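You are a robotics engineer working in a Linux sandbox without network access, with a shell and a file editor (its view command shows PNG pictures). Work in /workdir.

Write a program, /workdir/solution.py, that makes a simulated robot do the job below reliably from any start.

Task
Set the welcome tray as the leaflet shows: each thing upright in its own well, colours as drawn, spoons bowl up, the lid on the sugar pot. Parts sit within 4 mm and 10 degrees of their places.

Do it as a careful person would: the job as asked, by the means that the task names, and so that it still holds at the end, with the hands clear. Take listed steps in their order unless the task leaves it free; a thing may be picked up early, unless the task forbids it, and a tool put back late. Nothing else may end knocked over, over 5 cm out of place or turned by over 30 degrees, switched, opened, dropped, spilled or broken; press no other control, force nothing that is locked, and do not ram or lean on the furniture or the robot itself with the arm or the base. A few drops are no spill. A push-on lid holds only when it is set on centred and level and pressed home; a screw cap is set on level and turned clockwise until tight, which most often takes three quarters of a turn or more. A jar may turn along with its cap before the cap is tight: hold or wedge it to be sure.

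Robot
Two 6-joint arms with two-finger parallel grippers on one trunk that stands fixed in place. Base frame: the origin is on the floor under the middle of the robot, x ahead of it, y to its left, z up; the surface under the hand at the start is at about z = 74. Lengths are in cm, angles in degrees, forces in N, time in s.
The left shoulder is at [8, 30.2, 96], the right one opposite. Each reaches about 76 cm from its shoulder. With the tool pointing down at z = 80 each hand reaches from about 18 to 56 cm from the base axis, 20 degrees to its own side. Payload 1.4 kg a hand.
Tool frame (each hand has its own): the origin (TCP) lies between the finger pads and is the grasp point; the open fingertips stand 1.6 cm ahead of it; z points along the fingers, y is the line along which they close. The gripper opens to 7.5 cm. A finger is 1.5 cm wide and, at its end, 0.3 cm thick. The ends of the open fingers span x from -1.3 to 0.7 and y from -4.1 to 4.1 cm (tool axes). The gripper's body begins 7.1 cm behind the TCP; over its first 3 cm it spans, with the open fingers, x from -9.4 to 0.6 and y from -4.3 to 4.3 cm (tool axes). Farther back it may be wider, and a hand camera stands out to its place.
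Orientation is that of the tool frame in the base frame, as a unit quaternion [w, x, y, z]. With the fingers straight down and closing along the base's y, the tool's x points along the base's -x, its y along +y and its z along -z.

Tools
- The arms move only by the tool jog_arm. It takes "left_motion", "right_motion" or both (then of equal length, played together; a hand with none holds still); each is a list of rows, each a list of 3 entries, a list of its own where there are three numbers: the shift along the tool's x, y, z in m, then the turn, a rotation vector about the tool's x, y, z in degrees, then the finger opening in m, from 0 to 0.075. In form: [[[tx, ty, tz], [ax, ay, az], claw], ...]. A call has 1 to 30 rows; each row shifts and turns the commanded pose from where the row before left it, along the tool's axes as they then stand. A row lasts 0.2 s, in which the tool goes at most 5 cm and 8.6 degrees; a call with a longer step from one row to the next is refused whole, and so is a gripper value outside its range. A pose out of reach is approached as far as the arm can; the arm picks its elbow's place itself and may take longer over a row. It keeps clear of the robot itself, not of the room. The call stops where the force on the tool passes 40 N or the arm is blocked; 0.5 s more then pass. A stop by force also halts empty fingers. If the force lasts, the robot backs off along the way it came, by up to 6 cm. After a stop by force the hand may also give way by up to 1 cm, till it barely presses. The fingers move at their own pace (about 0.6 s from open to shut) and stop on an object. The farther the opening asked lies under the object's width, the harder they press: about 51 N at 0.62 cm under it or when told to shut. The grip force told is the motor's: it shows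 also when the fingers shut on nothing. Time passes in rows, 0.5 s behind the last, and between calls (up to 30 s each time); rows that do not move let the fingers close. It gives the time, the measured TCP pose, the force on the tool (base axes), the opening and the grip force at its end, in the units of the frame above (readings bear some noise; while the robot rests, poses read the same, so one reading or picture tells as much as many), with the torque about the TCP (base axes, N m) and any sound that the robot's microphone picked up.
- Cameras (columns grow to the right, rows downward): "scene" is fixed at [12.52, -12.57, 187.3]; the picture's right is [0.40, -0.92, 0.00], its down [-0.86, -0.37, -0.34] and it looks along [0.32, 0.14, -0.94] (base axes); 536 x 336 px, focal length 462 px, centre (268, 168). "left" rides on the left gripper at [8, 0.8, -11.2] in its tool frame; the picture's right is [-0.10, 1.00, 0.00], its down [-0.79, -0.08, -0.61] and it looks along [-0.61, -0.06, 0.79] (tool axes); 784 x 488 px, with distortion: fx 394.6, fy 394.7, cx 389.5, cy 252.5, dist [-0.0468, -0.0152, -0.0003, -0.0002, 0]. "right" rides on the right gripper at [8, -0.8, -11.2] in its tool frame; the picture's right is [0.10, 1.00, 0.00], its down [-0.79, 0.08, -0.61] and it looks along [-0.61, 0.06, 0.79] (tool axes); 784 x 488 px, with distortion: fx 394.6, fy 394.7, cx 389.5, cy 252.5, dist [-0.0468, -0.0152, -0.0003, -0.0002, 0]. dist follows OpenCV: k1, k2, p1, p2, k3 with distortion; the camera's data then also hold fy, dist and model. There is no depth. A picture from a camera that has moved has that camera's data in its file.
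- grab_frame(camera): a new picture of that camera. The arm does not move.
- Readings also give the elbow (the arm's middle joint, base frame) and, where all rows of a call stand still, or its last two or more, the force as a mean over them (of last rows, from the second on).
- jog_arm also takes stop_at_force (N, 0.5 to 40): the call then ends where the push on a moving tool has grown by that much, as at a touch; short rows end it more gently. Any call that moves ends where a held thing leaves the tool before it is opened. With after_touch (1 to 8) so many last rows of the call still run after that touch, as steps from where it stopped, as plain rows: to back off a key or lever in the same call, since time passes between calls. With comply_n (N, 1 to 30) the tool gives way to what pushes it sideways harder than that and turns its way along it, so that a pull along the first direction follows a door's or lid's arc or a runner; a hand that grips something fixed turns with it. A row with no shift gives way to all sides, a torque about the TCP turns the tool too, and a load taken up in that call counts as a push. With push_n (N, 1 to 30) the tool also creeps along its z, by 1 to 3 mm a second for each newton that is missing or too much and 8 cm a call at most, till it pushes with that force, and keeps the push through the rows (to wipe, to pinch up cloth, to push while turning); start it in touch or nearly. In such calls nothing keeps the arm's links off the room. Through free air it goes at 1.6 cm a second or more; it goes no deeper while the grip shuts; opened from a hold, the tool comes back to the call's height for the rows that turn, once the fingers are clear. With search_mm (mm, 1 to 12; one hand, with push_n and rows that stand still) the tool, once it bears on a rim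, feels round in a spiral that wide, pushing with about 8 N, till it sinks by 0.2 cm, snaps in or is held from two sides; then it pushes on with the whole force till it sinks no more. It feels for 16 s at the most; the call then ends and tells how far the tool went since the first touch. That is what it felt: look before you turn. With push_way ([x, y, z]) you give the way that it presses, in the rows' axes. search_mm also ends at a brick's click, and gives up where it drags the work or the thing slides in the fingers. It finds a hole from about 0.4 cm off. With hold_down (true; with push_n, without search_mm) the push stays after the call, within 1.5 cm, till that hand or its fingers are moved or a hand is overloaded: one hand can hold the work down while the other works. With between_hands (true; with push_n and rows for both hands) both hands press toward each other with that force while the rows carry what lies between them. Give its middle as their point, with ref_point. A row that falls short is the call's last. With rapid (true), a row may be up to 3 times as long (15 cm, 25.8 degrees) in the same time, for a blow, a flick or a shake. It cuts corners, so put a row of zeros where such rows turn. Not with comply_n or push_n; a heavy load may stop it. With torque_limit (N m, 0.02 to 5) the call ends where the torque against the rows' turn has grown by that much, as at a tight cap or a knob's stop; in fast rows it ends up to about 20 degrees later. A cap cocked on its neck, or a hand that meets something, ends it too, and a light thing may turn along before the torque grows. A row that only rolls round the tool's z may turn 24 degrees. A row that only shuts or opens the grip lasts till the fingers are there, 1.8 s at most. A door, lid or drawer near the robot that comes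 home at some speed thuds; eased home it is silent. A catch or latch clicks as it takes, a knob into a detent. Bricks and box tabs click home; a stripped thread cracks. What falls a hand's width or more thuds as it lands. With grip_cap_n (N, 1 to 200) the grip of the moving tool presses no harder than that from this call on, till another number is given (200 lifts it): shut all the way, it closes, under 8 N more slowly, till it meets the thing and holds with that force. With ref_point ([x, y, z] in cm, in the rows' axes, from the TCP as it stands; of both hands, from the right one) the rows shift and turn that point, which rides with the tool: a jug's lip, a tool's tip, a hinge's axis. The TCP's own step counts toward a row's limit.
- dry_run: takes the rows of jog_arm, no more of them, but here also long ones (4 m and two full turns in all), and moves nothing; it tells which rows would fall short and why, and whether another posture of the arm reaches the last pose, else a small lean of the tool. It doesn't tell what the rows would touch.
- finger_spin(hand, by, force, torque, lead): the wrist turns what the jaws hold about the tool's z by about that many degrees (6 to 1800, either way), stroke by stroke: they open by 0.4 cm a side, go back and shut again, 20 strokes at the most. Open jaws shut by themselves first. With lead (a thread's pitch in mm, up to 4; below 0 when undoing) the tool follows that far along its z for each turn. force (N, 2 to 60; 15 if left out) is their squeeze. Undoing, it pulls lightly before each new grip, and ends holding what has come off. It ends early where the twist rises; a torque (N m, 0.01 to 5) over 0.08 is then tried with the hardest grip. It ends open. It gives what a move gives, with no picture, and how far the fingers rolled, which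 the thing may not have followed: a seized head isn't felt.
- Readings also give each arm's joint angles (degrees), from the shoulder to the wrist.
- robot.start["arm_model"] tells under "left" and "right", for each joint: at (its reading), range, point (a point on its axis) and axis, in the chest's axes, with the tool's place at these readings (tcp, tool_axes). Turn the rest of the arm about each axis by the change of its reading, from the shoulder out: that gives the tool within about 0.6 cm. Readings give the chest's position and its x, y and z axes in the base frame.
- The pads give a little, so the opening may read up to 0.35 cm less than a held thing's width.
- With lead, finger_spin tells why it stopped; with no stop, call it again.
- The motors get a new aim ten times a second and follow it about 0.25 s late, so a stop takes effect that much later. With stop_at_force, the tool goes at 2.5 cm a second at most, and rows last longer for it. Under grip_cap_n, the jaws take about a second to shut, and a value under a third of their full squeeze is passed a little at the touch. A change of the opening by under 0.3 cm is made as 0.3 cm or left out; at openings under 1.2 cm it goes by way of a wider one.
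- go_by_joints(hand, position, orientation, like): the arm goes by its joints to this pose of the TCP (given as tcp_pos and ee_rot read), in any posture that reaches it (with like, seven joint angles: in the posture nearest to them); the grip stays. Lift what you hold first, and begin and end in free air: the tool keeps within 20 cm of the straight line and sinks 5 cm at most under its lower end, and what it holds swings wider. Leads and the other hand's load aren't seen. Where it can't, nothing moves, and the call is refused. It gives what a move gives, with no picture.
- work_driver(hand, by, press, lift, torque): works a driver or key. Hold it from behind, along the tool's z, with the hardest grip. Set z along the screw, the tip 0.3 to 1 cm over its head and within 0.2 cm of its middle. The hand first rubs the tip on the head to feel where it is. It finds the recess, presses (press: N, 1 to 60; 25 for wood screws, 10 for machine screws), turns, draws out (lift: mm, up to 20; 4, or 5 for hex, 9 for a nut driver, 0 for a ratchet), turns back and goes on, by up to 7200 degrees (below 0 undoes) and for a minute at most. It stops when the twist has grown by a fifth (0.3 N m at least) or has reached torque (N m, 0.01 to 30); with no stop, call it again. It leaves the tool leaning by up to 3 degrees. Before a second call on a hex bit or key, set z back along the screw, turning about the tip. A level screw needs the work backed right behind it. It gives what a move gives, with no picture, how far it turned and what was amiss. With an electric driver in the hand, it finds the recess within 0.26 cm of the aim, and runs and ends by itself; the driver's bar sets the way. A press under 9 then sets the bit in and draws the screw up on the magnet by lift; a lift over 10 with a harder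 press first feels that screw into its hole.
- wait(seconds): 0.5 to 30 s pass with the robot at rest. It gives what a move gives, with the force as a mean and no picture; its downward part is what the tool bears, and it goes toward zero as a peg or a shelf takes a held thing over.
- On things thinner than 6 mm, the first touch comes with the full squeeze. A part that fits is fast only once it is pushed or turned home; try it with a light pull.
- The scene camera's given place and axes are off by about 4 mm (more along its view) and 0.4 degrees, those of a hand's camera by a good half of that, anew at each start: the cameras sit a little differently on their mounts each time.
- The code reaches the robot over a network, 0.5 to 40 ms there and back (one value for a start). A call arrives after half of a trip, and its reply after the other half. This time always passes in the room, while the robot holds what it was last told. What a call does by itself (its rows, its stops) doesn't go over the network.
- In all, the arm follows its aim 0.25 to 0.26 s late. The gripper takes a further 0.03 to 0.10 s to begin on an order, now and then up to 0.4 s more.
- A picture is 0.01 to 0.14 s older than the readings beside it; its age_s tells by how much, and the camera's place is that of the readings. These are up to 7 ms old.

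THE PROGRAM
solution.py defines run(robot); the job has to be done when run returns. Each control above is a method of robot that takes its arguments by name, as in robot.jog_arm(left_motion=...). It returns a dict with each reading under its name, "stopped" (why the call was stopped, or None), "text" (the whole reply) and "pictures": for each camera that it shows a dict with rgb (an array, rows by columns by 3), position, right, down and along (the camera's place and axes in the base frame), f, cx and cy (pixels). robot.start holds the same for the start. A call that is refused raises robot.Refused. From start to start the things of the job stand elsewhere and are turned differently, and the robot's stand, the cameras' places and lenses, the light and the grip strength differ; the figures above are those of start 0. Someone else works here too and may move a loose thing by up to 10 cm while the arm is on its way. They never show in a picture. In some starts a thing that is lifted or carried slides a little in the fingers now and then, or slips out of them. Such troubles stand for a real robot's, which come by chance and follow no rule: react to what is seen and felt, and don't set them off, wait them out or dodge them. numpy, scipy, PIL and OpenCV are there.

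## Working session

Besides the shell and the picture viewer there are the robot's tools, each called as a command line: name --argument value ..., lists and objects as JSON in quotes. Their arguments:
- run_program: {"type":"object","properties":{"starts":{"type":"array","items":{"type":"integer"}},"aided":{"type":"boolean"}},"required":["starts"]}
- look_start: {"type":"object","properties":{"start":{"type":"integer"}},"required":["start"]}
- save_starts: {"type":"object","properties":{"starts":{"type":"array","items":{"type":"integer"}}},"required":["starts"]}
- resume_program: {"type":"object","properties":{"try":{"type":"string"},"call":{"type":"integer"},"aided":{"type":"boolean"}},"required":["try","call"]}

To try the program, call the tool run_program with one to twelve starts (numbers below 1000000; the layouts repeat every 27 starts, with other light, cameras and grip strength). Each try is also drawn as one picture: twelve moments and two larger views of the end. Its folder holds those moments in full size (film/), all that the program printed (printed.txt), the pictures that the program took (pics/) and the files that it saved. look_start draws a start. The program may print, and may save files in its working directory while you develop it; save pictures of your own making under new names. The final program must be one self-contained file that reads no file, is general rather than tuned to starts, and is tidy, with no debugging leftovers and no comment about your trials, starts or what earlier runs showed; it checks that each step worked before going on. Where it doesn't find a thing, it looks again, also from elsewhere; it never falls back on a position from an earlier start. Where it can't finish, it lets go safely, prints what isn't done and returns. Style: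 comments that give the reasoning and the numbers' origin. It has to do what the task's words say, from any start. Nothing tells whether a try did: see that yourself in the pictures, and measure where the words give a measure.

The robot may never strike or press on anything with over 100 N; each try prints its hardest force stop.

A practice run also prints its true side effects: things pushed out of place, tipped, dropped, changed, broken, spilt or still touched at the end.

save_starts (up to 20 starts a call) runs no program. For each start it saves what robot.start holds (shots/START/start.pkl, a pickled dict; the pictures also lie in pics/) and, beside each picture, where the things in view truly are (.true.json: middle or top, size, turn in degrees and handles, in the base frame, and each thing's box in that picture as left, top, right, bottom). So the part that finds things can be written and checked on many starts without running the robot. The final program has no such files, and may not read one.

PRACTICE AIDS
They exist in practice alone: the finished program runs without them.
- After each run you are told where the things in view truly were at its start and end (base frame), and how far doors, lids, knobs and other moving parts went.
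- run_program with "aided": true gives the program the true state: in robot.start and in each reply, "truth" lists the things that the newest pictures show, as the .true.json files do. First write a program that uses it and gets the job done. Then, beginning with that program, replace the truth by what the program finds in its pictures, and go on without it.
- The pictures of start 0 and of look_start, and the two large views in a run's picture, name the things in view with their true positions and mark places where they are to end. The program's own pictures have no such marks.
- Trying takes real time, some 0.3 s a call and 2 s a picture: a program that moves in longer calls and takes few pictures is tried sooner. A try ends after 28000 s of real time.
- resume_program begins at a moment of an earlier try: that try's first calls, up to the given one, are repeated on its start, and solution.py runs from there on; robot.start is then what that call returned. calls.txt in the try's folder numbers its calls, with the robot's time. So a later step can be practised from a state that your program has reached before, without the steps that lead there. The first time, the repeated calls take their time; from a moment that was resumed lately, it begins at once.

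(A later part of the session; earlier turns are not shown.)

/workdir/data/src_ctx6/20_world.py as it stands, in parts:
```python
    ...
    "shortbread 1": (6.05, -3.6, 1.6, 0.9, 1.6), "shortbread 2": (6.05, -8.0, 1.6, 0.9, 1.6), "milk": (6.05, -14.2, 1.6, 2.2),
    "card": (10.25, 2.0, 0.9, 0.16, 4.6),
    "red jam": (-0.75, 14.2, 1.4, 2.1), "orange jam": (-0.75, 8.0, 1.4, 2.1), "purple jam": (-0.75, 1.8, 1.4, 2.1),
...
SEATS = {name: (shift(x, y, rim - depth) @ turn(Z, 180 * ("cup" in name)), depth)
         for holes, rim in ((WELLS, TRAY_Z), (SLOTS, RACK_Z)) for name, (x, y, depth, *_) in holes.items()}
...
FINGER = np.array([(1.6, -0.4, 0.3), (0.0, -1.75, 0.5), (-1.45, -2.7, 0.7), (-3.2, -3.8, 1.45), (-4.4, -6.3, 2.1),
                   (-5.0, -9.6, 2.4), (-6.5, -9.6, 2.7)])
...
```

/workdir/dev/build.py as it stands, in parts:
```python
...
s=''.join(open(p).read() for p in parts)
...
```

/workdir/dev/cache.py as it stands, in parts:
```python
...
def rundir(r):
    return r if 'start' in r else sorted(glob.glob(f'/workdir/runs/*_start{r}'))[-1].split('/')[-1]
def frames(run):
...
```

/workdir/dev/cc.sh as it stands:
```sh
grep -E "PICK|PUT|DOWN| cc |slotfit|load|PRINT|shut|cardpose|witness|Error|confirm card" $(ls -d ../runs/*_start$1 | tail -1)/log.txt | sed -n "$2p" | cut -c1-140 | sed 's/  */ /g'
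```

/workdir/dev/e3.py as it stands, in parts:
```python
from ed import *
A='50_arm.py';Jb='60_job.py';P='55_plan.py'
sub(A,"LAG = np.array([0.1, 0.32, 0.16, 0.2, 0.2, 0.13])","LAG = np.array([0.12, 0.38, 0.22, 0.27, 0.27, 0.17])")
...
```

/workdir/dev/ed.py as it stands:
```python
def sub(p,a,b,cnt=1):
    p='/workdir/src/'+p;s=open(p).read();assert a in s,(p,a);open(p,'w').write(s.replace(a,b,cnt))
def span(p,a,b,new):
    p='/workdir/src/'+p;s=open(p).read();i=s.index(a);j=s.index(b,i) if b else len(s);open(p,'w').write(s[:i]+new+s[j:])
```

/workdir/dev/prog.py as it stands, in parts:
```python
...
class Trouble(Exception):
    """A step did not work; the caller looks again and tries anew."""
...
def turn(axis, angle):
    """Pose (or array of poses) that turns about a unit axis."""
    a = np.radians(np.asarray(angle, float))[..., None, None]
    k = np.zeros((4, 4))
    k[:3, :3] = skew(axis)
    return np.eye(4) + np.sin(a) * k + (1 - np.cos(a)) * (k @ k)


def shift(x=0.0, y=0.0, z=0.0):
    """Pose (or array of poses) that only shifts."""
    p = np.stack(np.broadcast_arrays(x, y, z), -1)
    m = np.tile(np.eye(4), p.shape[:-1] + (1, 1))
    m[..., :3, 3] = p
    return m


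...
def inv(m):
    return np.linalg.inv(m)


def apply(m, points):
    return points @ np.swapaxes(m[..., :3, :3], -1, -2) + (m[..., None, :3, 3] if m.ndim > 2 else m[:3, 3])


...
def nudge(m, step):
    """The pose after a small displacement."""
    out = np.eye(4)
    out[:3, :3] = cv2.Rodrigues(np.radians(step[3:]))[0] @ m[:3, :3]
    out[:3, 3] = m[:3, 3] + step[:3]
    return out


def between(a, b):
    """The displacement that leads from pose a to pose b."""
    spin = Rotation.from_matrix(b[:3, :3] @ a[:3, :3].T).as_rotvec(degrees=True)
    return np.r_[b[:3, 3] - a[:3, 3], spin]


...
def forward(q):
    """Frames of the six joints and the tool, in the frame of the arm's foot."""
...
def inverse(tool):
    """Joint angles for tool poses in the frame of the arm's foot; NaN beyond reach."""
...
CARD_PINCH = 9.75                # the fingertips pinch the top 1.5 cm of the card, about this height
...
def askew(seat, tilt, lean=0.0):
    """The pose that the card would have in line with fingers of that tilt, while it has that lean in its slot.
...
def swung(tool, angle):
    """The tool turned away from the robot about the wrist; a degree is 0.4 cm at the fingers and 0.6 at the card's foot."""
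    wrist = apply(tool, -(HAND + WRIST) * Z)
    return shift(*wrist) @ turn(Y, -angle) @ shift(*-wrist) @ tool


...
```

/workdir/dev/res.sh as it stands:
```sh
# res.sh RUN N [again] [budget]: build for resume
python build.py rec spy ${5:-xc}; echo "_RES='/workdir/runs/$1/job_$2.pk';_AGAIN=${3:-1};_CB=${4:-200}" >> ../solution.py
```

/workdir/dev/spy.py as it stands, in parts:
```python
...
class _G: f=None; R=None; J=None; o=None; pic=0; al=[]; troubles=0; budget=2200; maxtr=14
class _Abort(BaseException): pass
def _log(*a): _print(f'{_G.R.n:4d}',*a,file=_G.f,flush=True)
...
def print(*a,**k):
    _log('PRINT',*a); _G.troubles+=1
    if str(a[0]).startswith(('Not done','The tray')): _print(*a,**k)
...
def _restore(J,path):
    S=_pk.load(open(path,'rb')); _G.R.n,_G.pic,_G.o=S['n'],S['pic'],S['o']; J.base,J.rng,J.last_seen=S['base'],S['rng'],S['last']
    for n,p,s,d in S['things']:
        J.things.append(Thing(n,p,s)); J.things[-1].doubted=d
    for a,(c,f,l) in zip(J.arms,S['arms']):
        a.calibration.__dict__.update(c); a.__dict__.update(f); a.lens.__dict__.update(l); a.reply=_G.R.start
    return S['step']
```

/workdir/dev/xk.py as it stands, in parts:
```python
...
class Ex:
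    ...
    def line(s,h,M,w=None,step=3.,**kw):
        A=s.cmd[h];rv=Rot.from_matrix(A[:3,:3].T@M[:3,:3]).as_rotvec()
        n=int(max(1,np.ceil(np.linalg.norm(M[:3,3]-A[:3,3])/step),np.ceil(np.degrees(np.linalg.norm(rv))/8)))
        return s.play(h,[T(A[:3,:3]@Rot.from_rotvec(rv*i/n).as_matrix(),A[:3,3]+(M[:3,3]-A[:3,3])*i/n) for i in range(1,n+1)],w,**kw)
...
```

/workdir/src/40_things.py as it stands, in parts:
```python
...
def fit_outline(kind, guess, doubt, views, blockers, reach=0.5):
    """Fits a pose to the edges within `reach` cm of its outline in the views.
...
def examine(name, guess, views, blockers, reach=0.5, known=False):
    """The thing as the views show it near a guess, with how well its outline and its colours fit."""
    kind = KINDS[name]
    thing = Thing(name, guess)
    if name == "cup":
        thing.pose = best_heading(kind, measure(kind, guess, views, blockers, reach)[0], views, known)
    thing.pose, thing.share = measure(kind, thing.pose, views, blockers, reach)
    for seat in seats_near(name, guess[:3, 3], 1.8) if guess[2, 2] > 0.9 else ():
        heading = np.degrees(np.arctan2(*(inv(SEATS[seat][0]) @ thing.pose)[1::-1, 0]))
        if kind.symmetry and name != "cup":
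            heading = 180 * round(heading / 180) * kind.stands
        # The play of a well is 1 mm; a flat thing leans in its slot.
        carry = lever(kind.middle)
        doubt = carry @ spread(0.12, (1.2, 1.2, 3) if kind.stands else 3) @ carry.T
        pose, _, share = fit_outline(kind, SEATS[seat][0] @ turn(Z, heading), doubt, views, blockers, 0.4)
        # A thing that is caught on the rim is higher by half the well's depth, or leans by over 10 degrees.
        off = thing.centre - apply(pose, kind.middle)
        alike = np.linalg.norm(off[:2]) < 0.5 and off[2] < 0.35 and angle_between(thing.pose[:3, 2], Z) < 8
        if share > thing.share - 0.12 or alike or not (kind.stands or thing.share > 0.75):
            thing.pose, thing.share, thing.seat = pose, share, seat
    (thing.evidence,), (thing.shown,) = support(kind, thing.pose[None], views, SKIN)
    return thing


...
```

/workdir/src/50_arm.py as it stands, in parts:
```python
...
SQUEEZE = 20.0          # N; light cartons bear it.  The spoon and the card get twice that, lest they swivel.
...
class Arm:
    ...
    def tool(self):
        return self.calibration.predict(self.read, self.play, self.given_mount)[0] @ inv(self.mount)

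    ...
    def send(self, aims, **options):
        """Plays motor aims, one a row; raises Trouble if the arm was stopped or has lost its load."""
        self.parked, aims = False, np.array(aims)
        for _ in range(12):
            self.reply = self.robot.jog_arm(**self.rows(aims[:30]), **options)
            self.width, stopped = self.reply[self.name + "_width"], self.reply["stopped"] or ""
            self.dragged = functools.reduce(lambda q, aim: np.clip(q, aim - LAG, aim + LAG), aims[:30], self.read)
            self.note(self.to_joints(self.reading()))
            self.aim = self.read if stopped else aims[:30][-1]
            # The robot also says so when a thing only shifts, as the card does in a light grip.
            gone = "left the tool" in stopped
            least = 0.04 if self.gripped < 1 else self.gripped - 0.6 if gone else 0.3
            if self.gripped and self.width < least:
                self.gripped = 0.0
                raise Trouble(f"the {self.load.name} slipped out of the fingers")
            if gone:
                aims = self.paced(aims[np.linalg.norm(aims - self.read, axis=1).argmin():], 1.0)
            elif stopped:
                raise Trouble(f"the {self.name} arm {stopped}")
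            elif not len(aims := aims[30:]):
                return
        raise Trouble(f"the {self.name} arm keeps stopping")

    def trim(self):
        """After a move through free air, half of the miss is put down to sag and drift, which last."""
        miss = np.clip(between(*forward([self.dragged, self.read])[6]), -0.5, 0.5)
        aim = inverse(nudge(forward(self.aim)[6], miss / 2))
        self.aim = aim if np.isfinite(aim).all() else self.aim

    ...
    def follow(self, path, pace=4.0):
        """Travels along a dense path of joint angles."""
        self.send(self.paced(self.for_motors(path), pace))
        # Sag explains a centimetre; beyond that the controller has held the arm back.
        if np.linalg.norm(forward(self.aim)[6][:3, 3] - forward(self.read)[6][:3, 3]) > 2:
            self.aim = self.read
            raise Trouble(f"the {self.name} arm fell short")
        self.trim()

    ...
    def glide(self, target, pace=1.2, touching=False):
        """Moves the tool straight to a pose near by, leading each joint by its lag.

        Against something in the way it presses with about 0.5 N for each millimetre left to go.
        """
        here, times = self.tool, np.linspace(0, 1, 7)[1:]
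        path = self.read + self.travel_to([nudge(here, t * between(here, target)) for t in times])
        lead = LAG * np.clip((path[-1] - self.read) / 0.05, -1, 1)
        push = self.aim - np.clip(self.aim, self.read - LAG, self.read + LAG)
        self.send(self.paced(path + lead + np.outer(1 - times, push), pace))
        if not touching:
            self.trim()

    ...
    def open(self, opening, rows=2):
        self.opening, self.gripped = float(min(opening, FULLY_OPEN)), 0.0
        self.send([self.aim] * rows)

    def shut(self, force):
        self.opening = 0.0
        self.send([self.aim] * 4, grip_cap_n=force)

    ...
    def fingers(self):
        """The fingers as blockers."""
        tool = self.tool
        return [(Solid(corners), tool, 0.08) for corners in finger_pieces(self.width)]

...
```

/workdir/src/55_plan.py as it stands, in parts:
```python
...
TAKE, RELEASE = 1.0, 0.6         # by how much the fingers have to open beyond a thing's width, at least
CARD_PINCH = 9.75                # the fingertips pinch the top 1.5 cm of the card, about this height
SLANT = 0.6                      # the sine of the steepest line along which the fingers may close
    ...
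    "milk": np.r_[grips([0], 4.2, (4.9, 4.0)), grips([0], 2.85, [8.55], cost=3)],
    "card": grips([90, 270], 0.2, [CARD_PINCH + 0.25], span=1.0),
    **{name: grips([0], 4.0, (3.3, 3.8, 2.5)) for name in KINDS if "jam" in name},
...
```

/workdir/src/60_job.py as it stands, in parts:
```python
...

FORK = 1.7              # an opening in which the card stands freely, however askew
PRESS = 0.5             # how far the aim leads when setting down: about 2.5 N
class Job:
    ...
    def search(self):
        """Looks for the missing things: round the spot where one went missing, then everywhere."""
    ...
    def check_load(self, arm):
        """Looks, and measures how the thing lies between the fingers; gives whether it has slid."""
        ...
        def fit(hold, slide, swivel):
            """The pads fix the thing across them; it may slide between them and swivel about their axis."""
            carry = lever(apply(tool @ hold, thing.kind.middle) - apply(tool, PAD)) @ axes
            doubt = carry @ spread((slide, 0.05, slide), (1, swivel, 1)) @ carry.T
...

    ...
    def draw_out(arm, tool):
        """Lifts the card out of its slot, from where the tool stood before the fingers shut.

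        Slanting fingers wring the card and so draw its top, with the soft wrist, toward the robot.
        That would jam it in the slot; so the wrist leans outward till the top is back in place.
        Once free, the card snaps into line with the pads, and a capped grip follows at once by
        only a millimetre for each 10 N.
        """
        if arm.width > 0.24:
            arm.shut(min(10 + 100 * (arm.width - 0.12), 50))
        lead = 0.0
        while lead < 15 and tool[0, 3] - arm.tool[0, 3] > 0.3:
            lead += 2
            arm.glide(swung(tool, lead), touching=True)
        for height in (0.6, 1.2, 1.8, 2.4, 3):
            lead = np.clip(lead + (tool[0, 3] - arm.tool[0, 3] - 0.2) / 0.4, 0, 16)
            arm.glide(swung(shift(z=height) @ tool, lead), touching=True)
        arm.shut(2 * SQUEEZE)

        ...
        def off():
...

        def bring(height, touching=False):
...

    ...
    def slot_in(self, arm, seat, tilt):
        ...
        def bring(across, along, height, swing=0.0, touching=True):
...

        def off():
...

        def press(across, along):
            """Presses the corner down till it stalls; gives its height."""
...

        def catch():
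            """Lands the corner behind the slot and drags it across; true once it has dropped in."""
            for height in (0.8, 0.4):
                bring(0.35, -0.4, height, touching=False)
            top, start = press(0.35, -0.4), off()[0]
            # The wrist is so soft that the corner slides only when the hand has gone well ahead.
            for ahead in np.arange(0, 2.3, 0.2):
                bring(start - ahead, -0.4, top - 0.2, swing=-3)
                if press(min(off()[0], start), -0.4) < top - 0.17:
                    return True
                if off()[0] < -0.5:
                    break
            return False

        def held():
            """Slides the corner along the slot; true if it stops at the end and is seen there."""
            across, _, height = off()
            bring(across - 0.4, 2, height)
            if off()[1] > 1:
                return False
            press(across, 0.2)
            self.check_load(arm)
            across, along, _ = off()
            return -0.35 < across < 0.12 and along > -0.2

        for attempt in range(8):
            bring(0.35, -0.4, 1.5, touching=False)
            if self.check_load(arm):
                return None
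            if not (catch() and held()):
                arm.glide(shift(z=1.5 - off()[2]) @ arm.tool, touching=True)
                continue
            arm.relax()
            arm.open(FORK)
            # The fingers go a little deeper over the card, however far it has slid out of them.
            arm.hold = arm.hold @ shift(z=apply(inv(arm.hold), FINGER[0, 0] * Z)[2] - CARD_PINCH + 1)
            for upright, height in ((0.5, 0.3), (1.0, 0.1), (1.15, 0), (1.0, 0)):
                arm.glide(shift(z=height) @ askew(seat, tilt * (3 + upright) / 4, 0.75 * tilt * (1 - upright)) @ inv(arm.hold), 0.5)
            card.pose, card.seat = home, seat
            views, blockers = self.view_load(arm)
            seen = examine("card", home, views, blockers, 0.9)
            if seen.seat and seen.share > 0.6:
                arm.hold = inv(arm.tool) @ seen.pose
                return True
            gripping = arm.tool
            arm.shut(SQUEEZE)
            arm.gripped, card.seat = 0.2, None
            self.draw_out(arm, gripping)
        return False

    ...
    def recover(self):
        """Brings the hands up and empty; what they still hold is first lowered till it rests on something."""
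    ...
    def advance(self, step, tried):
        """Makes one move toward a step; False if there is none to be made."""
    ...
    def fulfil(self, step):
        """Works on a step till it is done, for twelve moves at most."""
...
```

```bash
cd /workdir/dev; cat > /tmp/e1.py <<'E'
from ed import *
sub('20_world.py','"card": (10.25, 2.0, 0.9, 0.16, 4.6)','"card": (10.25, 2.0, 1.6, 0.16, 4.6)')
span('60_job.py','''        Slanting fingers wring the card''','        arm.shut(2 * SQUEEZE)','''        Slanting fingers wring the card, and they and the pull draw its top toward the robot, as the
        wrist is soft.  That jams it in the slot; so the wrist leans outward till the card comes.
        Once free, it snaps into line with the pads, and a capped grip follows at once by only a
        millimetre for each 10 N.
        """
        if arm.width > 0.24:
            arm.shut(min(10 + 100 * (arm.width - 0.12), 50))
        lead = 0.0
        while (risen := arm.tool[2, 3] - tool[2, 3]) < 2.4:
            if lead > 25:
                raise Trouble("the card is stuck in its slot")
            arm.glide(swung(shift(z=risen + 0.8 + lead / 20) @ tool, min(lead, 18)), touching=True)
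            lead += 2.5 * (arm.tool[2, 3] - tool[2, 3] < risen + 0.25)
''')
span('60_job.py','''        def catch():''','''        for attempt in range(8):''','''        def catch():
            """Lands the corner behind the slot and drags it across; true once it is in and at the slot's end."""
            for height in (0.8, 0.4):
                bring(0.35, -0.4, height, touching=False)
            top, start = press(0.35, -0.4), off()[0]
            # The wrist is so soft that the corner slides only when the hand has gone well ahead.
            for ahead in np.arange(-0.4, 2.3, 0.2):
                bring(start - ahead, -0.4, top - 0.2, swing=-3)
                if press(min(off()[0], start), -0.4) < top - 0.17 or off()[0] < -0.5:
                    break
            across, _, height = off()
            bring(across - 0.2, 2, height - 0.2)
            if off()[1] > 1 or press(across, 0.2) > top - 0.17:
                return False
            self.check_load(arm)
            return abs(off()[0] + 0.1) < 0.27 and off()[1] > -0.2

''')
sub('60_job.py','if not (catch() and held()):','if not catch():')
span('60_job.py','''            arm.open(FORK)''','            card.pose, card.seat = home, seat','''            # The fingers go a little deeper over the card, however far it has slid out of them.
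            arm.hold = arm.hold @ shift(z=apply(inv(arm.hold), FINGER[0, 0] * Z)[2] - CARD_PINCH + 1)
            arm.open(1.2)
            arm.glide(shift(z=1) @ askew(seat, 0.875 * tilt, 0.375 * tilt) @ inv(arm.hold), 0.5)
            # If it doesn't sink, 3.4 cm of the card stand askew between the fingers.
            arm.open(max(0.6 + 3.4 * np.tan(np.radians(tilt)), 1.5))
            for lean, height in ((0, 0.4), (-4, 0.1), (0, 0)):
                arm.glide(shift(z=height) @ askew(seat, tilt, lean) @ inv(arm.hold), 0.5)
''')
span('60_job.py','FORK = 1.7','PRESS =','')
sub('40_things.py','''        pose, _, share = fit_outline(kind, SEATS[seat][0] @ turn(Z, heading), doubt, views, blockers, 0.4)
''','''        starts = SEATS[seat][0] @ turn(Y, np.array([0] if kind.stands else [0, 3.3, -3.3])) @ turn(Z, heading)
        pose, _, share = max((fit_outline(kind, start, doubt, views, blockers, 0.4) for start in starts), key=lambda fit: fit[2])
''')
sub('40_things.py','a flat thing leans in its slot.','a flat thing leans in its slot, by 3.3 degrees or so.')
sub('50_arm.py','''    def trim(self):
        """After a move through free air, half of the miss is put down to sag and drift, which last."""
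        miss = np.clip(between(*forward([self.dragged, self.read])[6]), -0.5, 0.5)
        aim = inverse(nudge(forward(self.aim)[6], miss / 2))
''','''    def trim(self, most):
        """After a move through free air, half of the miss is put down to sag and drift, which last."""
        miss = np.clip(between(*forward([self.dragged, self.read])[6]), -most, most)
        aim = inverse(nudge(forward(self.aim)[6], miss - np.clip(miss / 2, -0.25, 0.25)))
''')
sub('50_arm.py','''fell short")
        self.trim()''','''fell short")
        self.trim(np.inf)''')
sub('50_arm.py','''        if not touching:
            self.trim()''','''        if not touching:
            self.trim(0.5)''')
sub('50_arm.py',', as the card does in a light grip.',', as the card does when it snaps into line.')
E
PYTHONPATH=. python /tmp/e1.py; bash res.sh 026_start8 86 2 260
```

```text
(no output)
```

resume_program --try "026_start8" --call 86

```text
start 8: the program ran to its end; ended at 528 s after 292 calls; force stops 0; side effects: none; picture: runs/031_start8/film.png
truly, at the start (base frame, cm): blue tea carton middle [63.8, 14.9, 78.4], turned 59.0 degrees; green tea carton middle [61.5, 31.5, 78.4], turned -90.0 degrees; yellow tea carton middle [61.5, 23.7, 78.4], turned -90.0 degrees; shortbread packet middle [47.4, 34.6, 79.0], turned 84.0 degrees; shortbread packet middle [55.1, 22.8, 79.0], turned 49.0 degrees; small milk bottle middle [50.8, 16.4, 79.8], turned 82.0 degrees; mini red jam jar middle [46.5, 24.9, 77.4], turned 85.0 degrees; mini orange jam jar middle [45.0, 16.5, 77.4], turned -90.0 degrees; mini purple jam jar middle [42.7, 33.2, 77.4], turned -94.0 degrees; gold coffee capsule middle [36.0, 9.0, 76.7], turned 66.0 degrees; teal coffee capsule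 middle [35.0, 2.4, 76.7], turned -2.0 degrees; gold coffee capsule middle [53.6, 30.5, 76.7], turned -8.0 degrees; teal coffee capsule middle [36.5, -5.3, 76.7], turned 21.0 degrees; blue rimmed cup middle [38.7, -30.7, 78.1], turned -172.0 degrees; coffee spoon middle [62.4, -30.2, 80.9], turned -90.0 degrees; blue rimmed cup middle [45.2, -40.6, 78.1], turned 154.0 degrees
truly, at the end (base frame, cm): blue tea carton middle [63.8, 14.9, 78.4], turned 59.0 degrees; green tea carton middle [61.5, 31.5, 78.4], turned -90.0 degrees; yellow tea carton middle [61.5, 23.7, 78.4], turned -90.0 degrees; shortbread packet middle [47.4, 34.6, 79.0], turned 84.0 degrees; shortbread packet middle [55.1, 22.8, 79.0], turned 49.0 degrees; small milk bottle middle [50.8, 16.4, 79.8], turned 82.0 degrees; mini red jam jar middle [46.5, 24.9, 77.4], turned 85.0 degrees; mini orange jam jar middle [45.0, 16.5, 77.4], turned -90.0 degrees; mini purple jam jar middle [42.7, 33.2, 77.4], turned -94.0 degrees; gold coffee capsule middle [36.0, 9.0, 76.7], turned 66.0 degrees; teal coffee capsule middle [35.0, 2.4, 76.7], turned -2.0 degrees; gold coffee capsule middle [53.6, 30.5, 76.7], turned -8.0 degrees; teal coffee capsule middle [36.5, -5.3, 76.7], turned 21.0 degrees; blue rimmed cup middle [38.7, -30.7, 78.1], turned -172.0 degrees; coffee spoon middle [62.4, -30.2, 80.9], turned -90.0 degrees; blue rimmed cup middle [45.2, -40.6, 78.1], turned 154.0 degrees
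aborted
```

```bash
cd /workdir/dev; bash cc.sh 8 1,75
```

```text
 90 PICK card right [ 9.09 -36.74 80.93] lean 12 w0.2 site [ 0. 0. 10.] [ -15. 57. -42. 59. 17. -105.]
 101 shut (20.0,) 0.42 17.6
 102 shut (40.0,) 0.4 34.0
 103 cc aim [ 8.8 -37.12 86.81] is [ 8.22 -36.95 86.08] w 0.4 f 34.1
 104 cc aim [ 9.75 -37.12 87.37] is [ 8.28 -36.89 86.1 ] w 0.4 f 34.6
 105 cc aim [ 10.69 -37.12 87.94] is [ 8.32 -36.87 86.15] w 0.4 f 34.4
 106 cc aim [ 11.61 -37.12 88.56] is [ 8.33 -36.89 86.15] w 0.4 f 34.2
 107 cc aim [ 12.51 -37.12 89.18] is [ 8.37 -36.93 86.14] w 0.42 f 35.5
 108 cc aim [ 13.39 -37.12 89.83] is [ 8.42 -36.9 86.19] w 0.42 f 35.7
 109 PRINT card: the right arm stopped in row 5 (right hand): the arm was blocked; the commanded pose is now the measured one
 110 cc aim [ 8.19 -36.97 85.06] is [ 8.21 -37. 85.95] w 0.44 f 35.5
 126 PICK card right [ 8.98 -36.7 80.72] lean 12 w0.2 site [ 0. 0. 10.] [-16. 59. -44. 55. -7. 74.]
 138 shut (20.0,) 0.4 17.6
 139 shut (38.0,) 0.4 33.9
 140 cc aim [ 8.95 -36.48 86.71] is [ 8.37 -36.48 85.94] w 0.38 f 33.3
 141 cc aim [ 9.92 -36.48 87.2 ] is [ 8.41 -36.38 86.02] w 0.4 f 33.9
 142 cc aim [ 10.87 -36.48 87.78] is [ 8.44 -36.34 86.02] w 0.4 f 33.9
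 143 cc aim [ 11.8 -36.48 88.33] is [ 8.48 -36.32 86.04] w 0.4 f 34.0
 144 cc aim [ 12.72 -36.48 88.94] is [ 8.53 -36.32 86.04] w 0.4 f 34.1
 145 PRINT card: the right arm stopped in row 4 (right hand): the arm was blocked; the commanded pose is now the measured one
 146 cc aim [ 8.32 -36.41 84.95] is [ 8.38 -36.42 85.88] w 0.4 f 35.3
 162 PICK card right [ 8.87 -36.68 80.83] lean 0 w0.2 site [ 0. 0. 10.] [ -11. 58. -42. 58. 3. -101.]
 174 shut (20.0,) 0.28 27.6
 175 shut (26.000000000000004,) 0.28 27.1
 176 cc aim [ 8.72 -37.01 87.12] is [ 8.25 -36.94 86.35] w 0.28 f 26.5
 177 cc aim [ 9.72 -37.01 87.6 ] is [ 8.27 -36.9 86.44] w 0.28 f 27.3
 178 cc aim [ 10.7 -37.01 88.18] is [ 8.36 -36.88 86.79] w 0.28 f 26.7
 179 cc aim [ 10.7 -37.01 88.53] is [ 8.44 -36.88 87.24] w 0.28 f 26.7
 180 cc aim [ 10.7 -37.01 88.98] is [ 10.69 -37.23 89.1 ] w 0.1 f 58.3
 181 shut (40.0,) 0.1 57.8
 185 witness dist 38 angle 73 slant 72 cpu 1.1
 185 PUT [10.25 2. 75.8 ] 1.6 lean 36 [ 32. 65. -48. 42. -18. -63.]
 186 cc aim [0.35 0.4 1.5 ] is [0.09 0.29 1.53] w 0.1 f 58.7
 188 load SLID s0.79 w0.1 dh [-0.08 0.05 0.81 -0.21 -0.17 -0.13] foot [10.71 2.47 78.67] 
 188 cc seen [0.39 0.49 0.78] [ 5.65 -26.55 -1.06]
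 188 DOWN None [0.46 0.47 2.87]
 194 witness dist 41 angle 65 slant 80 cpu 1.1
 194 PUT [10.25 2. 75.8 ] 1.6 lean 36 [ 32. 63. -45. 42. -18. -63.]
 195 cc aim [0.35 0.4 1.5 ] is [0.29 0.39 1.28] w 0.1 f 57.5
 197 load s0.84 w0.1 dh [ 0.07 -0.02 -0.21 0.05 -0.15 0.04] foot [10.6 2.33 79.4 ] 
 197 cc seen [0.27 0.36 1.48] [ 5.96 -27.12 -1.34]
 198 cc aim [0.35 0.4 0.8 ] is [0.33 0.43 0.78] w 0.1 f 58.0
 199 cc aim [0.35 0.4 0.4 ] is [0.36 0.42 0.15] w 0.1 f 57.8
 200 cc aim [ 0.35 0.4 -0.6 ] is [ 0.6 0.57 -0.03] w 0.1 f 57.8
 201 cc aim [-0.68 0.4 -1.02] is [-0.09 0.54 -0.38] w 0.1 f 58.0
 202 cc aim [-0.09 0.4 -0.98] is [ 0.01 0.47 -0.43] w 0.1 f 57.7
 203 cc aim [-0.19 -2. -0.63] is [ 0.04 -0.19 -0.41] w 0.1 f 58.4
 204 cc aim [ 0.01 -0.2 -1.01] is [-0. -0.13 -0.54] w 0.1 f 57.8
 206 load s0.80 w0.1 dh [-0.04 -0.01 -0.3 -0.26 -0.45 -0.01] foot [10.19 1.97 77.76] 
 206 cc seen [-0.12 0.01 -0.22] [ 6.84 -26.72 -1.18]
 209 cc aim [2.73 0. 0.52] is [3.07 0.05 1.05] w 1.2 f 0.1
 211 cc aim [5.65 0. 0.6 ] is [5.56 0.21 0.16] w 3.1 f 0.1
 212 cc aim [6.33 0. 0.28] is [6.35 0.04 0.58] w 3.1 f 0.0
 213 cc aim [5.65 0. 0.2 ] is [ 5.65 -0.17 0.09] w 3.1 f 0.0
 215 slotfit [-0.03 0.01 0.07 -0.08 3.83 -0.08] card s0.90
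 215 DOWN True [-0.03 0.01 0.07]
 221 confirm card True card c0.02 s0.96 d0.06 [10.62 1.99 81.07] 
 221 cardpose [0.04 0.01 0.04 0.15 3.59 0.02]
 225 PICK card right [10.62 1.99 81.07] lean 46 w0.2 site [ 0. 0. 10.] [ 16. 63. -45. 41. 39. -70.]
 237 shut (20.0,) 0.4 24.3
 238 shut (38.0,) 0.3 34.0
 239 cc aim [ 3.2 -0. 0.23] is [ 1.12 0.07 -0.86] w 0.16 f 31.5
 240 cc aim [ 4.31 -0. 0.65] is [ 1.38 -0.08 -0.73] w 0.18 f 32.4
 241 cc aim [ 5.4 -0. 1.31] is [ 1.69 -0.07 -0.66] w 0.2 f 33.5
 242 cc aim [ 6.47 -0. 1.95] is [ 2.02 -0.08 -0.56] w 0.22 f 34.4
 243 cc aim [ 7.52 -0. 2.66] is [ 2.48 -0.14 -0.48] w 0.26 f 36.5
 244 cc aim [ 8.54 -0. 3.36] is [ 2.95 -0.1 -0.41] w 0.28 f 38.3
 245 cc aim [ 9.54 -0. 4.12] is [ 3.57 -0.14 -0.21] w 0.34 f 36.0
 246 PRINT the right arm stopped in row 4 (right hand): the arm was blocked; the commanded pose is now the measured one
 247 cc aim [ 2.35 0.27 -1.6 ] is [ 3.03 0.41 -0.63] w 0.3 f 33.9
 318 PRINT card: nothing found that can be moved there
```

```bash
cd /workdir/dev; cat > /tmp/e1.py <<'E'
from ed import *
span('60_job.py','''        lead = 0.0
        while (risen''','        arm.shut(2 * SQUEEZE)','''        lead, pull = 0.0, 0.8
        while (risen := arm.tool[2, 3] - tool[2, 3]) < 2.4:
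            if pull > 5:
                raise Trouble("the card is stuck in its slot")
            arm.glide(swung(shift(z=risen + pull) @ tool, lead), touching=True)
            if arm.tool[2, 3] - tool[2, 3] < risen + 0.25:
                # Some 14 degrees behind its aim, the wrist counts as blocked.
                lead, pull = min(lead + 2.5, 10), pull + (0.4 if lead == 10 else 0.05)
''')
sub('55_plan.py','CARD_PINCH = 9.75                # the fingertips pinch the top 1.5 cm','CARD_PINCH = 9.8                 # the fingertips pinch the top 1.4 cm')
sub('55_plan.py','[CARD_PINCH + 0.25], span=1.0','[CARD_PINCH + 0.3], leans=(-15, 0, 12), span=1.0')
sub('60_job.py','- CARD_PINCH + 1)','- CARD_PINCH + 1.1)')
E
PYTHONPATH=. python /tmp/e1.py; cat > xr.py <<'E'
# rack to rack, several times
exec(open('/workdir/dev/xc.py').read())
def _work(J):
    _restore(J,_RES)
    _G.maxtr=6; _G.budget=_G.R.n+_CB
    for k in range(_AGAIN):
        _log('===== again')
        try:
            if not J.advance('card 2',[]): break
        except Trouble as t:
            print(t); J.recover()
            if J.last_seen is not None: J.search()
    J.fulfil('card')
    raise _Abort()
Job.work=_work
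E
cat > cs.py <<'E'
# cs.py [RUN]: compact card summary
import sys,re,glob
r=sys.argv[1];d=f'/workdir/runs/{r}' if 'start' in r else sorted(glob.glob(f'/workdir/runs/*_start{r}'))[-1]
num=lambda s:[float(x) for x in re.findall(r'-?\d+\.?\d*(?:e-?\d+)?',s)]
out=[];mode=None;incard=False
for l in open(d+'/log.txt'):
    n=l[:4].strip();s=re.sub(' +',' ',l[4:].strip())
    if s.startswith('PICK'): incard=s.startswith('PICK card')
    if not incard: continue
    if s.startswith('PICK'): out.append(f'\n{n} PICK {s.split("] ")[1].split(" w")[0]} {s.split("] ")[-1]}');mode='pick';z0=None
    elif s.startswith('shut'): out.append(f' S{num(s)[0]:.0f}:{num(s)[1]},{num(s)[2]:.0f}')
    elif s.startswith('PUT'): out.append(f'\n   {n} PUT {s.split("] ")[1].split(" [")[0]}:');mode='put'
    elif s.startswith('cc aim'):
        v=num(s)
        if mode=='pick':
            z0=z0 or v[2]-.8;out.append(f' {v[5]-z0:.1f}')
        elif v[6]<.5 and v[2]<0: out.append(f' {v[3]:.2f}/{v[5]:.2f}'+(f'/y{v[4]:.1f}' if abs(v[1])>1.5 else ''))
        elif v[6]>=.5: out.append(' F')
    elif s.startswith('cc seen'): v=num(s);out.append(f' see({v[0]:.2f},{v[1]:.2f},{v[2]:.2f})')
    elif s.startswith('load'): v=num(s);out.append(f' [{"SLID " if "SLID" in s else ""}s{v[0]} dz{v[4]}]')
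    elif s.startswith(('slotfit','DOWN','PRINT','confirm card')): out.append('\n      '+s[:90])
print(''.join(out))
E
bash res.sh 026_start8 86 4 500 xr
```

```text
(no output)
```

resume_program --try "026_start8" --call 86

```text
start 8: the program ran to its end; ended at 747 s after 395 calls; force stops 0; side effects: none; picture: runs/032_start8/film.png
truly, at the start (base frame, cm): blue tea carton middle [63.8, 14.9, 78.4], turned 59.0 degrees; green tea carton middle [61.5, 31.5, 78.4], turned -90.0 degrees; yellow tea carton middle [61.5, 23.7, 78.4], turned -90.0 degrees; shortbread packet middle [47.4, 34.6, 79.0], turned 84.0 degrees; shortbread packet middle [55.1, 22.8, 79.0], turned 49.0 degrees; small milk bottle middle [50.8, 16.4, 79.8], turned 82.0 degrees; mini red jam jar middle [46.5, 24.9, 77.4], turned 85.0 degrees; mini orange jam jar middle [45.0, 16.5, 77.4], turned -90.0 degrees; mini purple jam jar middle [42.7, 33.2, 77.4], turned -94.0 degrees; gold coffee capsule middle [36.0, 9.0, 76.7], turned 66.0 degrees; teal coffee capsule middle [35.0, 2.4, 76.7], turned -2.0 degrees; gold coffee capsule middle [53.6, 30.5, 76.7], turned -8.0 degrees; teal coffee capsule middle [36.5, -5.3, 76.7], turned 21.0 degrees; blue rimmed cup middle [38.7, -30.7, 78.1], turned -172.0 degrees; coffee spoon middle [62.4, -30.2, 80.9], turned -90.0 degrees; blue rimmed cup middle [45.2, -40.6, 78.1], turned 154.0 degrees
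truly, at the end (base frame, cm): blue tea carton middle [63.8, 14.9, 78.4], turned 59.0 degrees; green tea carton middle [61.5, 31.5, 78.4], turned -90.0 degrees; yellow tea carton middle [61.5, 23.7, 78.4], turned -90.0 degrees; shortbread packet middle [47.4, 34.6, 79.0], turned 84.0 degrees; shortbread packet middle [55.1, 22.8, 79.0], turned 49.0 degrees; small milk bottle middle [50.8, 16.4, 79.8], turned 82.0 degrees; mini red jam jar middle [46.5, 24.9, 77.4], turned 85.0 degrees; mini orange jam jar middle [45.0, 16.5, 77.4], turned -90.0 degrees; mini purple jam jar middle [42.7, 33.2, 77.4], turned -94.0 degrees; gold coffee capsule middle [36.0, 9.0, 76.7], turned 66.0 degrees; teal coffee capsule middle [35.0, 2.4, 76.7], turned -2.0 degrees; gold coffee capsule middle [53.6, 30.5, 76.7], turned -8.0 degrees; teal coffee capsule middle [36.5, -5.3, 76.7], turned 21.0 degrees; blue rimmed cup middle [38.8, -30.7, 78.1], turned -172.0 degrees; coffee spoon middle [62.4, -30.2, 80.9], turned -90.0 degrees; blue rimmed cup middle [45.3, -40.7, 78.1], turned 154.0 degrees
aborted
```

```bash
cd /workdir/dev; python cs.py 8
```

```text
90 PICK lean -15 [ -6. 61. -45. 59. -14. -96.] S20:0.3,29 S28:0.3,28 0.1 0.1 0.1 0.1 0.1 0.2 0.7 1.2 3.7 S40:0.12,36
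   115 PUT 1.6 lean 16: [s0.8 dz-0.47] see(-0.91,-38.02,1.62) [s0.75 dz-0.34] see(-1.25,-38.73,-0.52) F F F F
      slotfit [ -1.07 -38.83 -0.25 -0.09 2.64 -0.04] card 2 s0.66
      DOWN True [ 0.11 -0.08 -0.05]
      confirm card True card 2 c0.16 s0.65 d0.60 [ 8.82 -36.76 80.78]
148 PICK lean -15 [ -6. 61. -45. 59. -14. -96.] S20:0.32,18 S30:0.3,28 0.0 0.1 0.1 0.1 0.1 0.4 1.1 4.3 S40:0.12,35
   173 PUT 1.6 lean 16: [s0.73 dz0.02] see(-0.77,-38.10,1.31) [SLID s0.72 dz-0.68] see(-1.27,-38.31,-0.53) [SLID s0.73 dz0.94] see(-0.57,-38.75,0.55)
      DOWN None [ 0.75 -0.03 2.85]
   197 PUT 1.6 lean 16: [s0.75 dz-0.56] see(-0.80,-37.82,1.90) [s0.75 dz-0.4] see(-1.26,-38.36,-0.54) [s0.75 dz0.64] see(-0.66,-38.66,0.29) [s0.76 dz-0.44] see(-1.22,-38.70,-0.63) F F F F
      slotfit [ -1.13 -38.73 -0.2 0.08 2.84 -0.11] card 2 s0.68
      DOWN True [0.05 0.02 0. ]
      confirm card True card 2 c0.15 s0.66 d0.06 [ 9.35 -36.71 80.81]
246 PICK lean -15 [ -6. 61. -45. 59. -14. -96.] S20:0.32,19 S30:0.3,29 0.1 0.1 0.1 0.2 0.1 0.3 1.0 3.9 S40:0.12,34
   272 PUT 1.6 lean 16: [s0.73 dz-0.08] see(-1.02,-38.15,1.31) [s0.73 dz0.11] see(-1.17,-38.67,-1.01) F F F F
      slotfit [ -1.22 -38.66 -0.18 -0.31 4.06 -1.02] card 2 s0.62
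      DOWN True [-0.04 0.09 0.02]
      confirm card True card 2 c0.16 s0.62 d0.03 [ 9.42 -36.64 80.88]
305 PICK lean -15 [ -6. 61. -45. 59. -14. -96.] S20:0.32,16 S30:0.22,28 0.1 0.1 0.2 0.3 0.3 0.4 1.5 4.6 S40:0.12,34
   330 PUT 1.6 lean 16: [s0.77 dz0.35] see(-0.53,-37.72,1.09) [s0.76 dz-0.17] see(-1.16,-38.28,-0.98) [s0.73 dz0.16] see(-0.65,-38.53,1.31) [s0.73 dz0.52] see(-0.60,-38.71,0.89) [s0.78 dz-0.43] see(-0.91,-38.62,1.96) [s0.73 dz-0.66] see(-1.26,-38.41,-0.44) [SLID s0.75 dz0.69] see(-0.71,-38.70,0.70)
      DOWN None [0.55 0.02 3. ]
   394 PUT 1.6 lean 16: [s0.73 dz-0.38] see(-0.80,-38.44,1.83) [s0.74 dz-0.06] see(-1.18,-38.71,-0.62) F F F F
      slotfit [ -1.2 -38.64 -0.23 -0.22 4.01 -0.88] card 2 s0.61
      DOWN True [-0.02 0.11 -0.03]
      confirm card True card 2 c0.14 s0.63 d0.03 [ 9.44 -36.63 80.82]
427 PICK lean 12 [ -15. 57. -42. 59. 16. -105.] S20:0.4,24 S38:0.4,34 0.1 0.1 0.0 0.1 0.1 0.2 1.0 4.4 S40:0.12,32
   452 PUT 1.6 lean 32: [s0.89 dz0.47] see(0.48,0.46,0.91) 0.47/-0.13 0.47/-0.13 -0.02/-0.20 -0.04/-0.50 -0.01/-0.54 0.08/-0.44/y-0.2 0.07/-0.52 [s0.83 dz0.17] see(0.04,0.02,-0.59) F F F F
      slotfit [ 0.05 0.07 -0.04 -0.11 1. -0.18] card s0.94
      DOWN True [ 0.05 0.07 -0.04]
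      confirm card True card c0.07 s0.91 d0.10 [10.38 2.07 81.1 ]
```

```bash
cd /workdir/dev; for r in 025_start8 025_start2; do echo $r; grep -E "confirm (orange|purple|red) jam" ../runs/$r/log.txt | awk '$1>600' | cut -c1-130 | sed 's/  */ /g' | tail -12; done; grep -n -B6 -A2 "fell short" ../runs/025_start2/log.txt | cut -c1-150 | sed 's/  */ /g'
```

```text
025_start8
 943 confirm red jam True red jam c0.28 s0.79 d0.05 [-0.69 14.19 78.18] err[-0.04 0.12 -0.02] tilt 1/0
 943 confirm orange jam True orange jam c0.16 s0.82 d0.06 [-0.68 7.96 78.18] err[-0.03 0.09 -0.02] tilt 1/0
 943 confirm purple jam True purple jam c0.54 s0.72 d0.11 [-0.75 1.77 78.19] err[-0. 0.1 -0.01] tilt 1/0
 979 confirm red jam True red jam c0.60 s0.67 d0.08 [-0.75 14.14 78.19] err[-0.1 0.07 -0.01] tilt 0/0
 979 confirm orange jam True orange jam c0.56 s0.77 d0.06 [-0.74 7.94 78.17] err[-0.09 0.07 -0.03] tilt 0/0
 979 confirm purple jam True purple jam c0.67 s0.74 d0.05 [-0.75 1.75 78.15] err[ 0. 0.08 -0.05] tilt 0/0
1015 confirm red jam True red jam c0.35 s0.76 d0.07 [-0.73 14.2 78.19] err[-0.08 0.13 -0.01] tilt 0/0
1015 confirm orange jam True c0.24 s0.94 d0.29 err[ 0.15 0.18 -0.16] tilt 12/0
1015 confirm purple jam True purple jam c0.63 s0.71 d0.03 [-0.75 1.77 78.16] err[ 0. 0.1 -0.04] tilt 0/0
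025_start2
 603 confirm purple jam True c0.46 s0.73 d0.29 err[-0.05 0.02 0. ] tilt 0/0
 629 confirm purple jam True purple jam c0.39 s0.66 d0.15 [-0.77 1.79 78.21] err[-0.02 0.02 0.01] tilt 1/0
1046 confirm orange jam True orange jam c0.56 s0.72 d0.08 [-0.76 7.97 78.18] err[-0.11 0.1 -0.02] tilt 1/0
1046 confirm red jam True red jam c0.56 s0.79 d0.03 [-0.74 14.19 78.19] err[-0.09 0.02 -0.01] tilt 0/0
1046 confirm purple jam True c0.56 s0.73 d0.30 err[-0.05 0.25 -0.18] tilt 9/0
1051 confirm purple jam True purple jam c0.37 s0.77 d0.24 [-0.77 1.82 78.13] err[-0.02 0.05 -0.07] tilt 1/0
1054 confirm purple jam True purple jam c0.33 s0.77 d0.05 [-0.78 1.78 78.13] err[-0.03 0.01 -0.07] tilt 1/0
1080 confirm purple jam True purple jam c0.19 s0.70 d0.11 [-0.73 1.81 78.21] err[0.02 0.04 0.01] tilt 1/0
1094 confirm orange jam True orange jam c0.53 s0.71 d0.05 [-0.72 7.98 78.16] err[-0.07 0.11 -0.04] tilt 1/0
1094 confirm red jam True red jam c0.48 s0.83 d0.04 [-0.71 14.22 78.18] err[-0.06 0.05 -0.02] tilt 1/0
1094 confirm purple jam True purple jam c0.60 s0.79 d0.09 [-0.7 1.82 78.12] err[ 0.05 0.05 -0.08] tilt 1/0
110- 147 glide [-0.01 -0.06 -0.5 ] miss [0.02 0.05 0.49] 0.3 [ 6.06 8.47 75.73]
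111- 148 pic 39 right 174/0.94 d0.01,0.02
112- 149 pic 40 left 209/0.89 d0.03,0.01
113- 149 load s0.90 w2.12 dh [ 0.04 0. 0. 0.25 -0.07 0.03] foot [ 6.06 8.38 75.76] err[ 0.02 0.1 -0.04] tilt 0/1
114- 149 DOWN True [ 0.01 -0.02 -0.04]
115- 152 glide [-0.01 -0. 3. ] miss [ 0.03 0.04 -0.26] 0.4 
116: 153 PRINT green tea: the left arm fell short
117- 155 ===== yellow tea cpu 54
118- 159 PICK yellow tea left [ 5.43 30.6 78.41] lean 36 w2.2 site [0. 0. 5.4] [ -4. 29. 24. 10. -24. 37.]
119: 161 PRINT yellow tea: the left arm fell short
120- 164 PICK yellow tea left [ 5.43 30.6 78.41] lean 24 w2.2 site [-0. -1.15 4.6 ] [ -6. 34. 15. 24. -16. 38.]
121- 167 pic 41 left 345/0.79 d0.02,0.12
```

```bash
cd /workdir; ls; wc -l src/*; ls dev; ls -d runs/* 2>/dev/null | tail -5; ls /workdir/*/ | head -80
```

```text
data
dev
mont.py
pics
runs
shots
solution.py
src
start0
   196 src/10_geometry.py
   179 src/20_world.py
    80 src/22_colours.py
   102 src/25_kinds.py
   245 src/30_camera.py
   326 src/40_things.py
   385 src/50_arm.py
   225 src/55_plan.py
   657 src/60_job.py
  2395 total
__pycache__
an1.py
an2.py
an3.py
an4.py
an5.py
an6.py
an7.py
b2.py
ba.pkl
ba.py
build.py
c1.py
c2.py
c3.py
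c4.py
c5.py
c6.py
cache.py
cam0.py
cc.sh
cr.py
cr2.py
crops.py
cs.py
d1.py
e1.py
e2.py
e3.py
ed.py
f1.py
f2.py
few.py
gr.py
jt.py
kin0.py
l1.py
l2.py
l3.py
l4.py
ld.py
mk.py
mk2.py
ms.py
mt.py
offl.py
old_survey.py
ortho.py
ov.py
ovx.py
pl.py
prog.py
r_servo.py
r_survey.py
rec.py
res.sh
rp.py
s1.py
sm.py
spy.py
sv.py
t1.py
t2.py
t3.py
t4.py
t5.py
tr.py
tx.py
vz.py
xa.py
xc.py
xg.py
xk.py
xr.py
runs/028_start8
runs/029_start8
runs/030_start8
runs/031_start8
runs/032_start8
/workdir/data/:
0.pkl
1.pkl
12.pkl
13.pkl
15.pkl
16.pkl
17.pkl
19.pkl
3.pkl
4.pkl
6.pkl
7.pkl
9.pkl
col.npz
col2.npy
f0.pkl
f1.pkl
f12.pkl
f13.pkl
f15.pkl
f16.pkl
f17.pkl
f19.pkl
f3.pkl
f4.pkl
f6.pkl
f7.pkl
f9.pkl
p0.pkl
p1.pkl
p12.pkl
p13.pkl
p15.pkl
p16.pkl
p17.pkl
p19.pkl
p3.pkl
p4.pkl
p6.pkl
p7.pkl
p9.pkl
r016_start0.pkl
r016_start2.pkl
r016_start5.pkl
src_ctx3
src_ctx5
src_ctx6
t_016_start0.pkl
t_016_start2.pkl
t_016_start5.pkl
t_018_start14.pkl
t_018_start6.pkl
t_018_start9.pkl

/workdir/dev/:
__pycache__
an1.py
an2.py
an3.py
an4.py
an5.py
an6.py
an7.py
b2.py
ba.pkl
ba.py
build.py
c1.py
c2.py
c3.py
c4.py
c5.py
c6.py
cache.py
cam0.py
cc.sh
cr.py
cr2.py
crops.py
```

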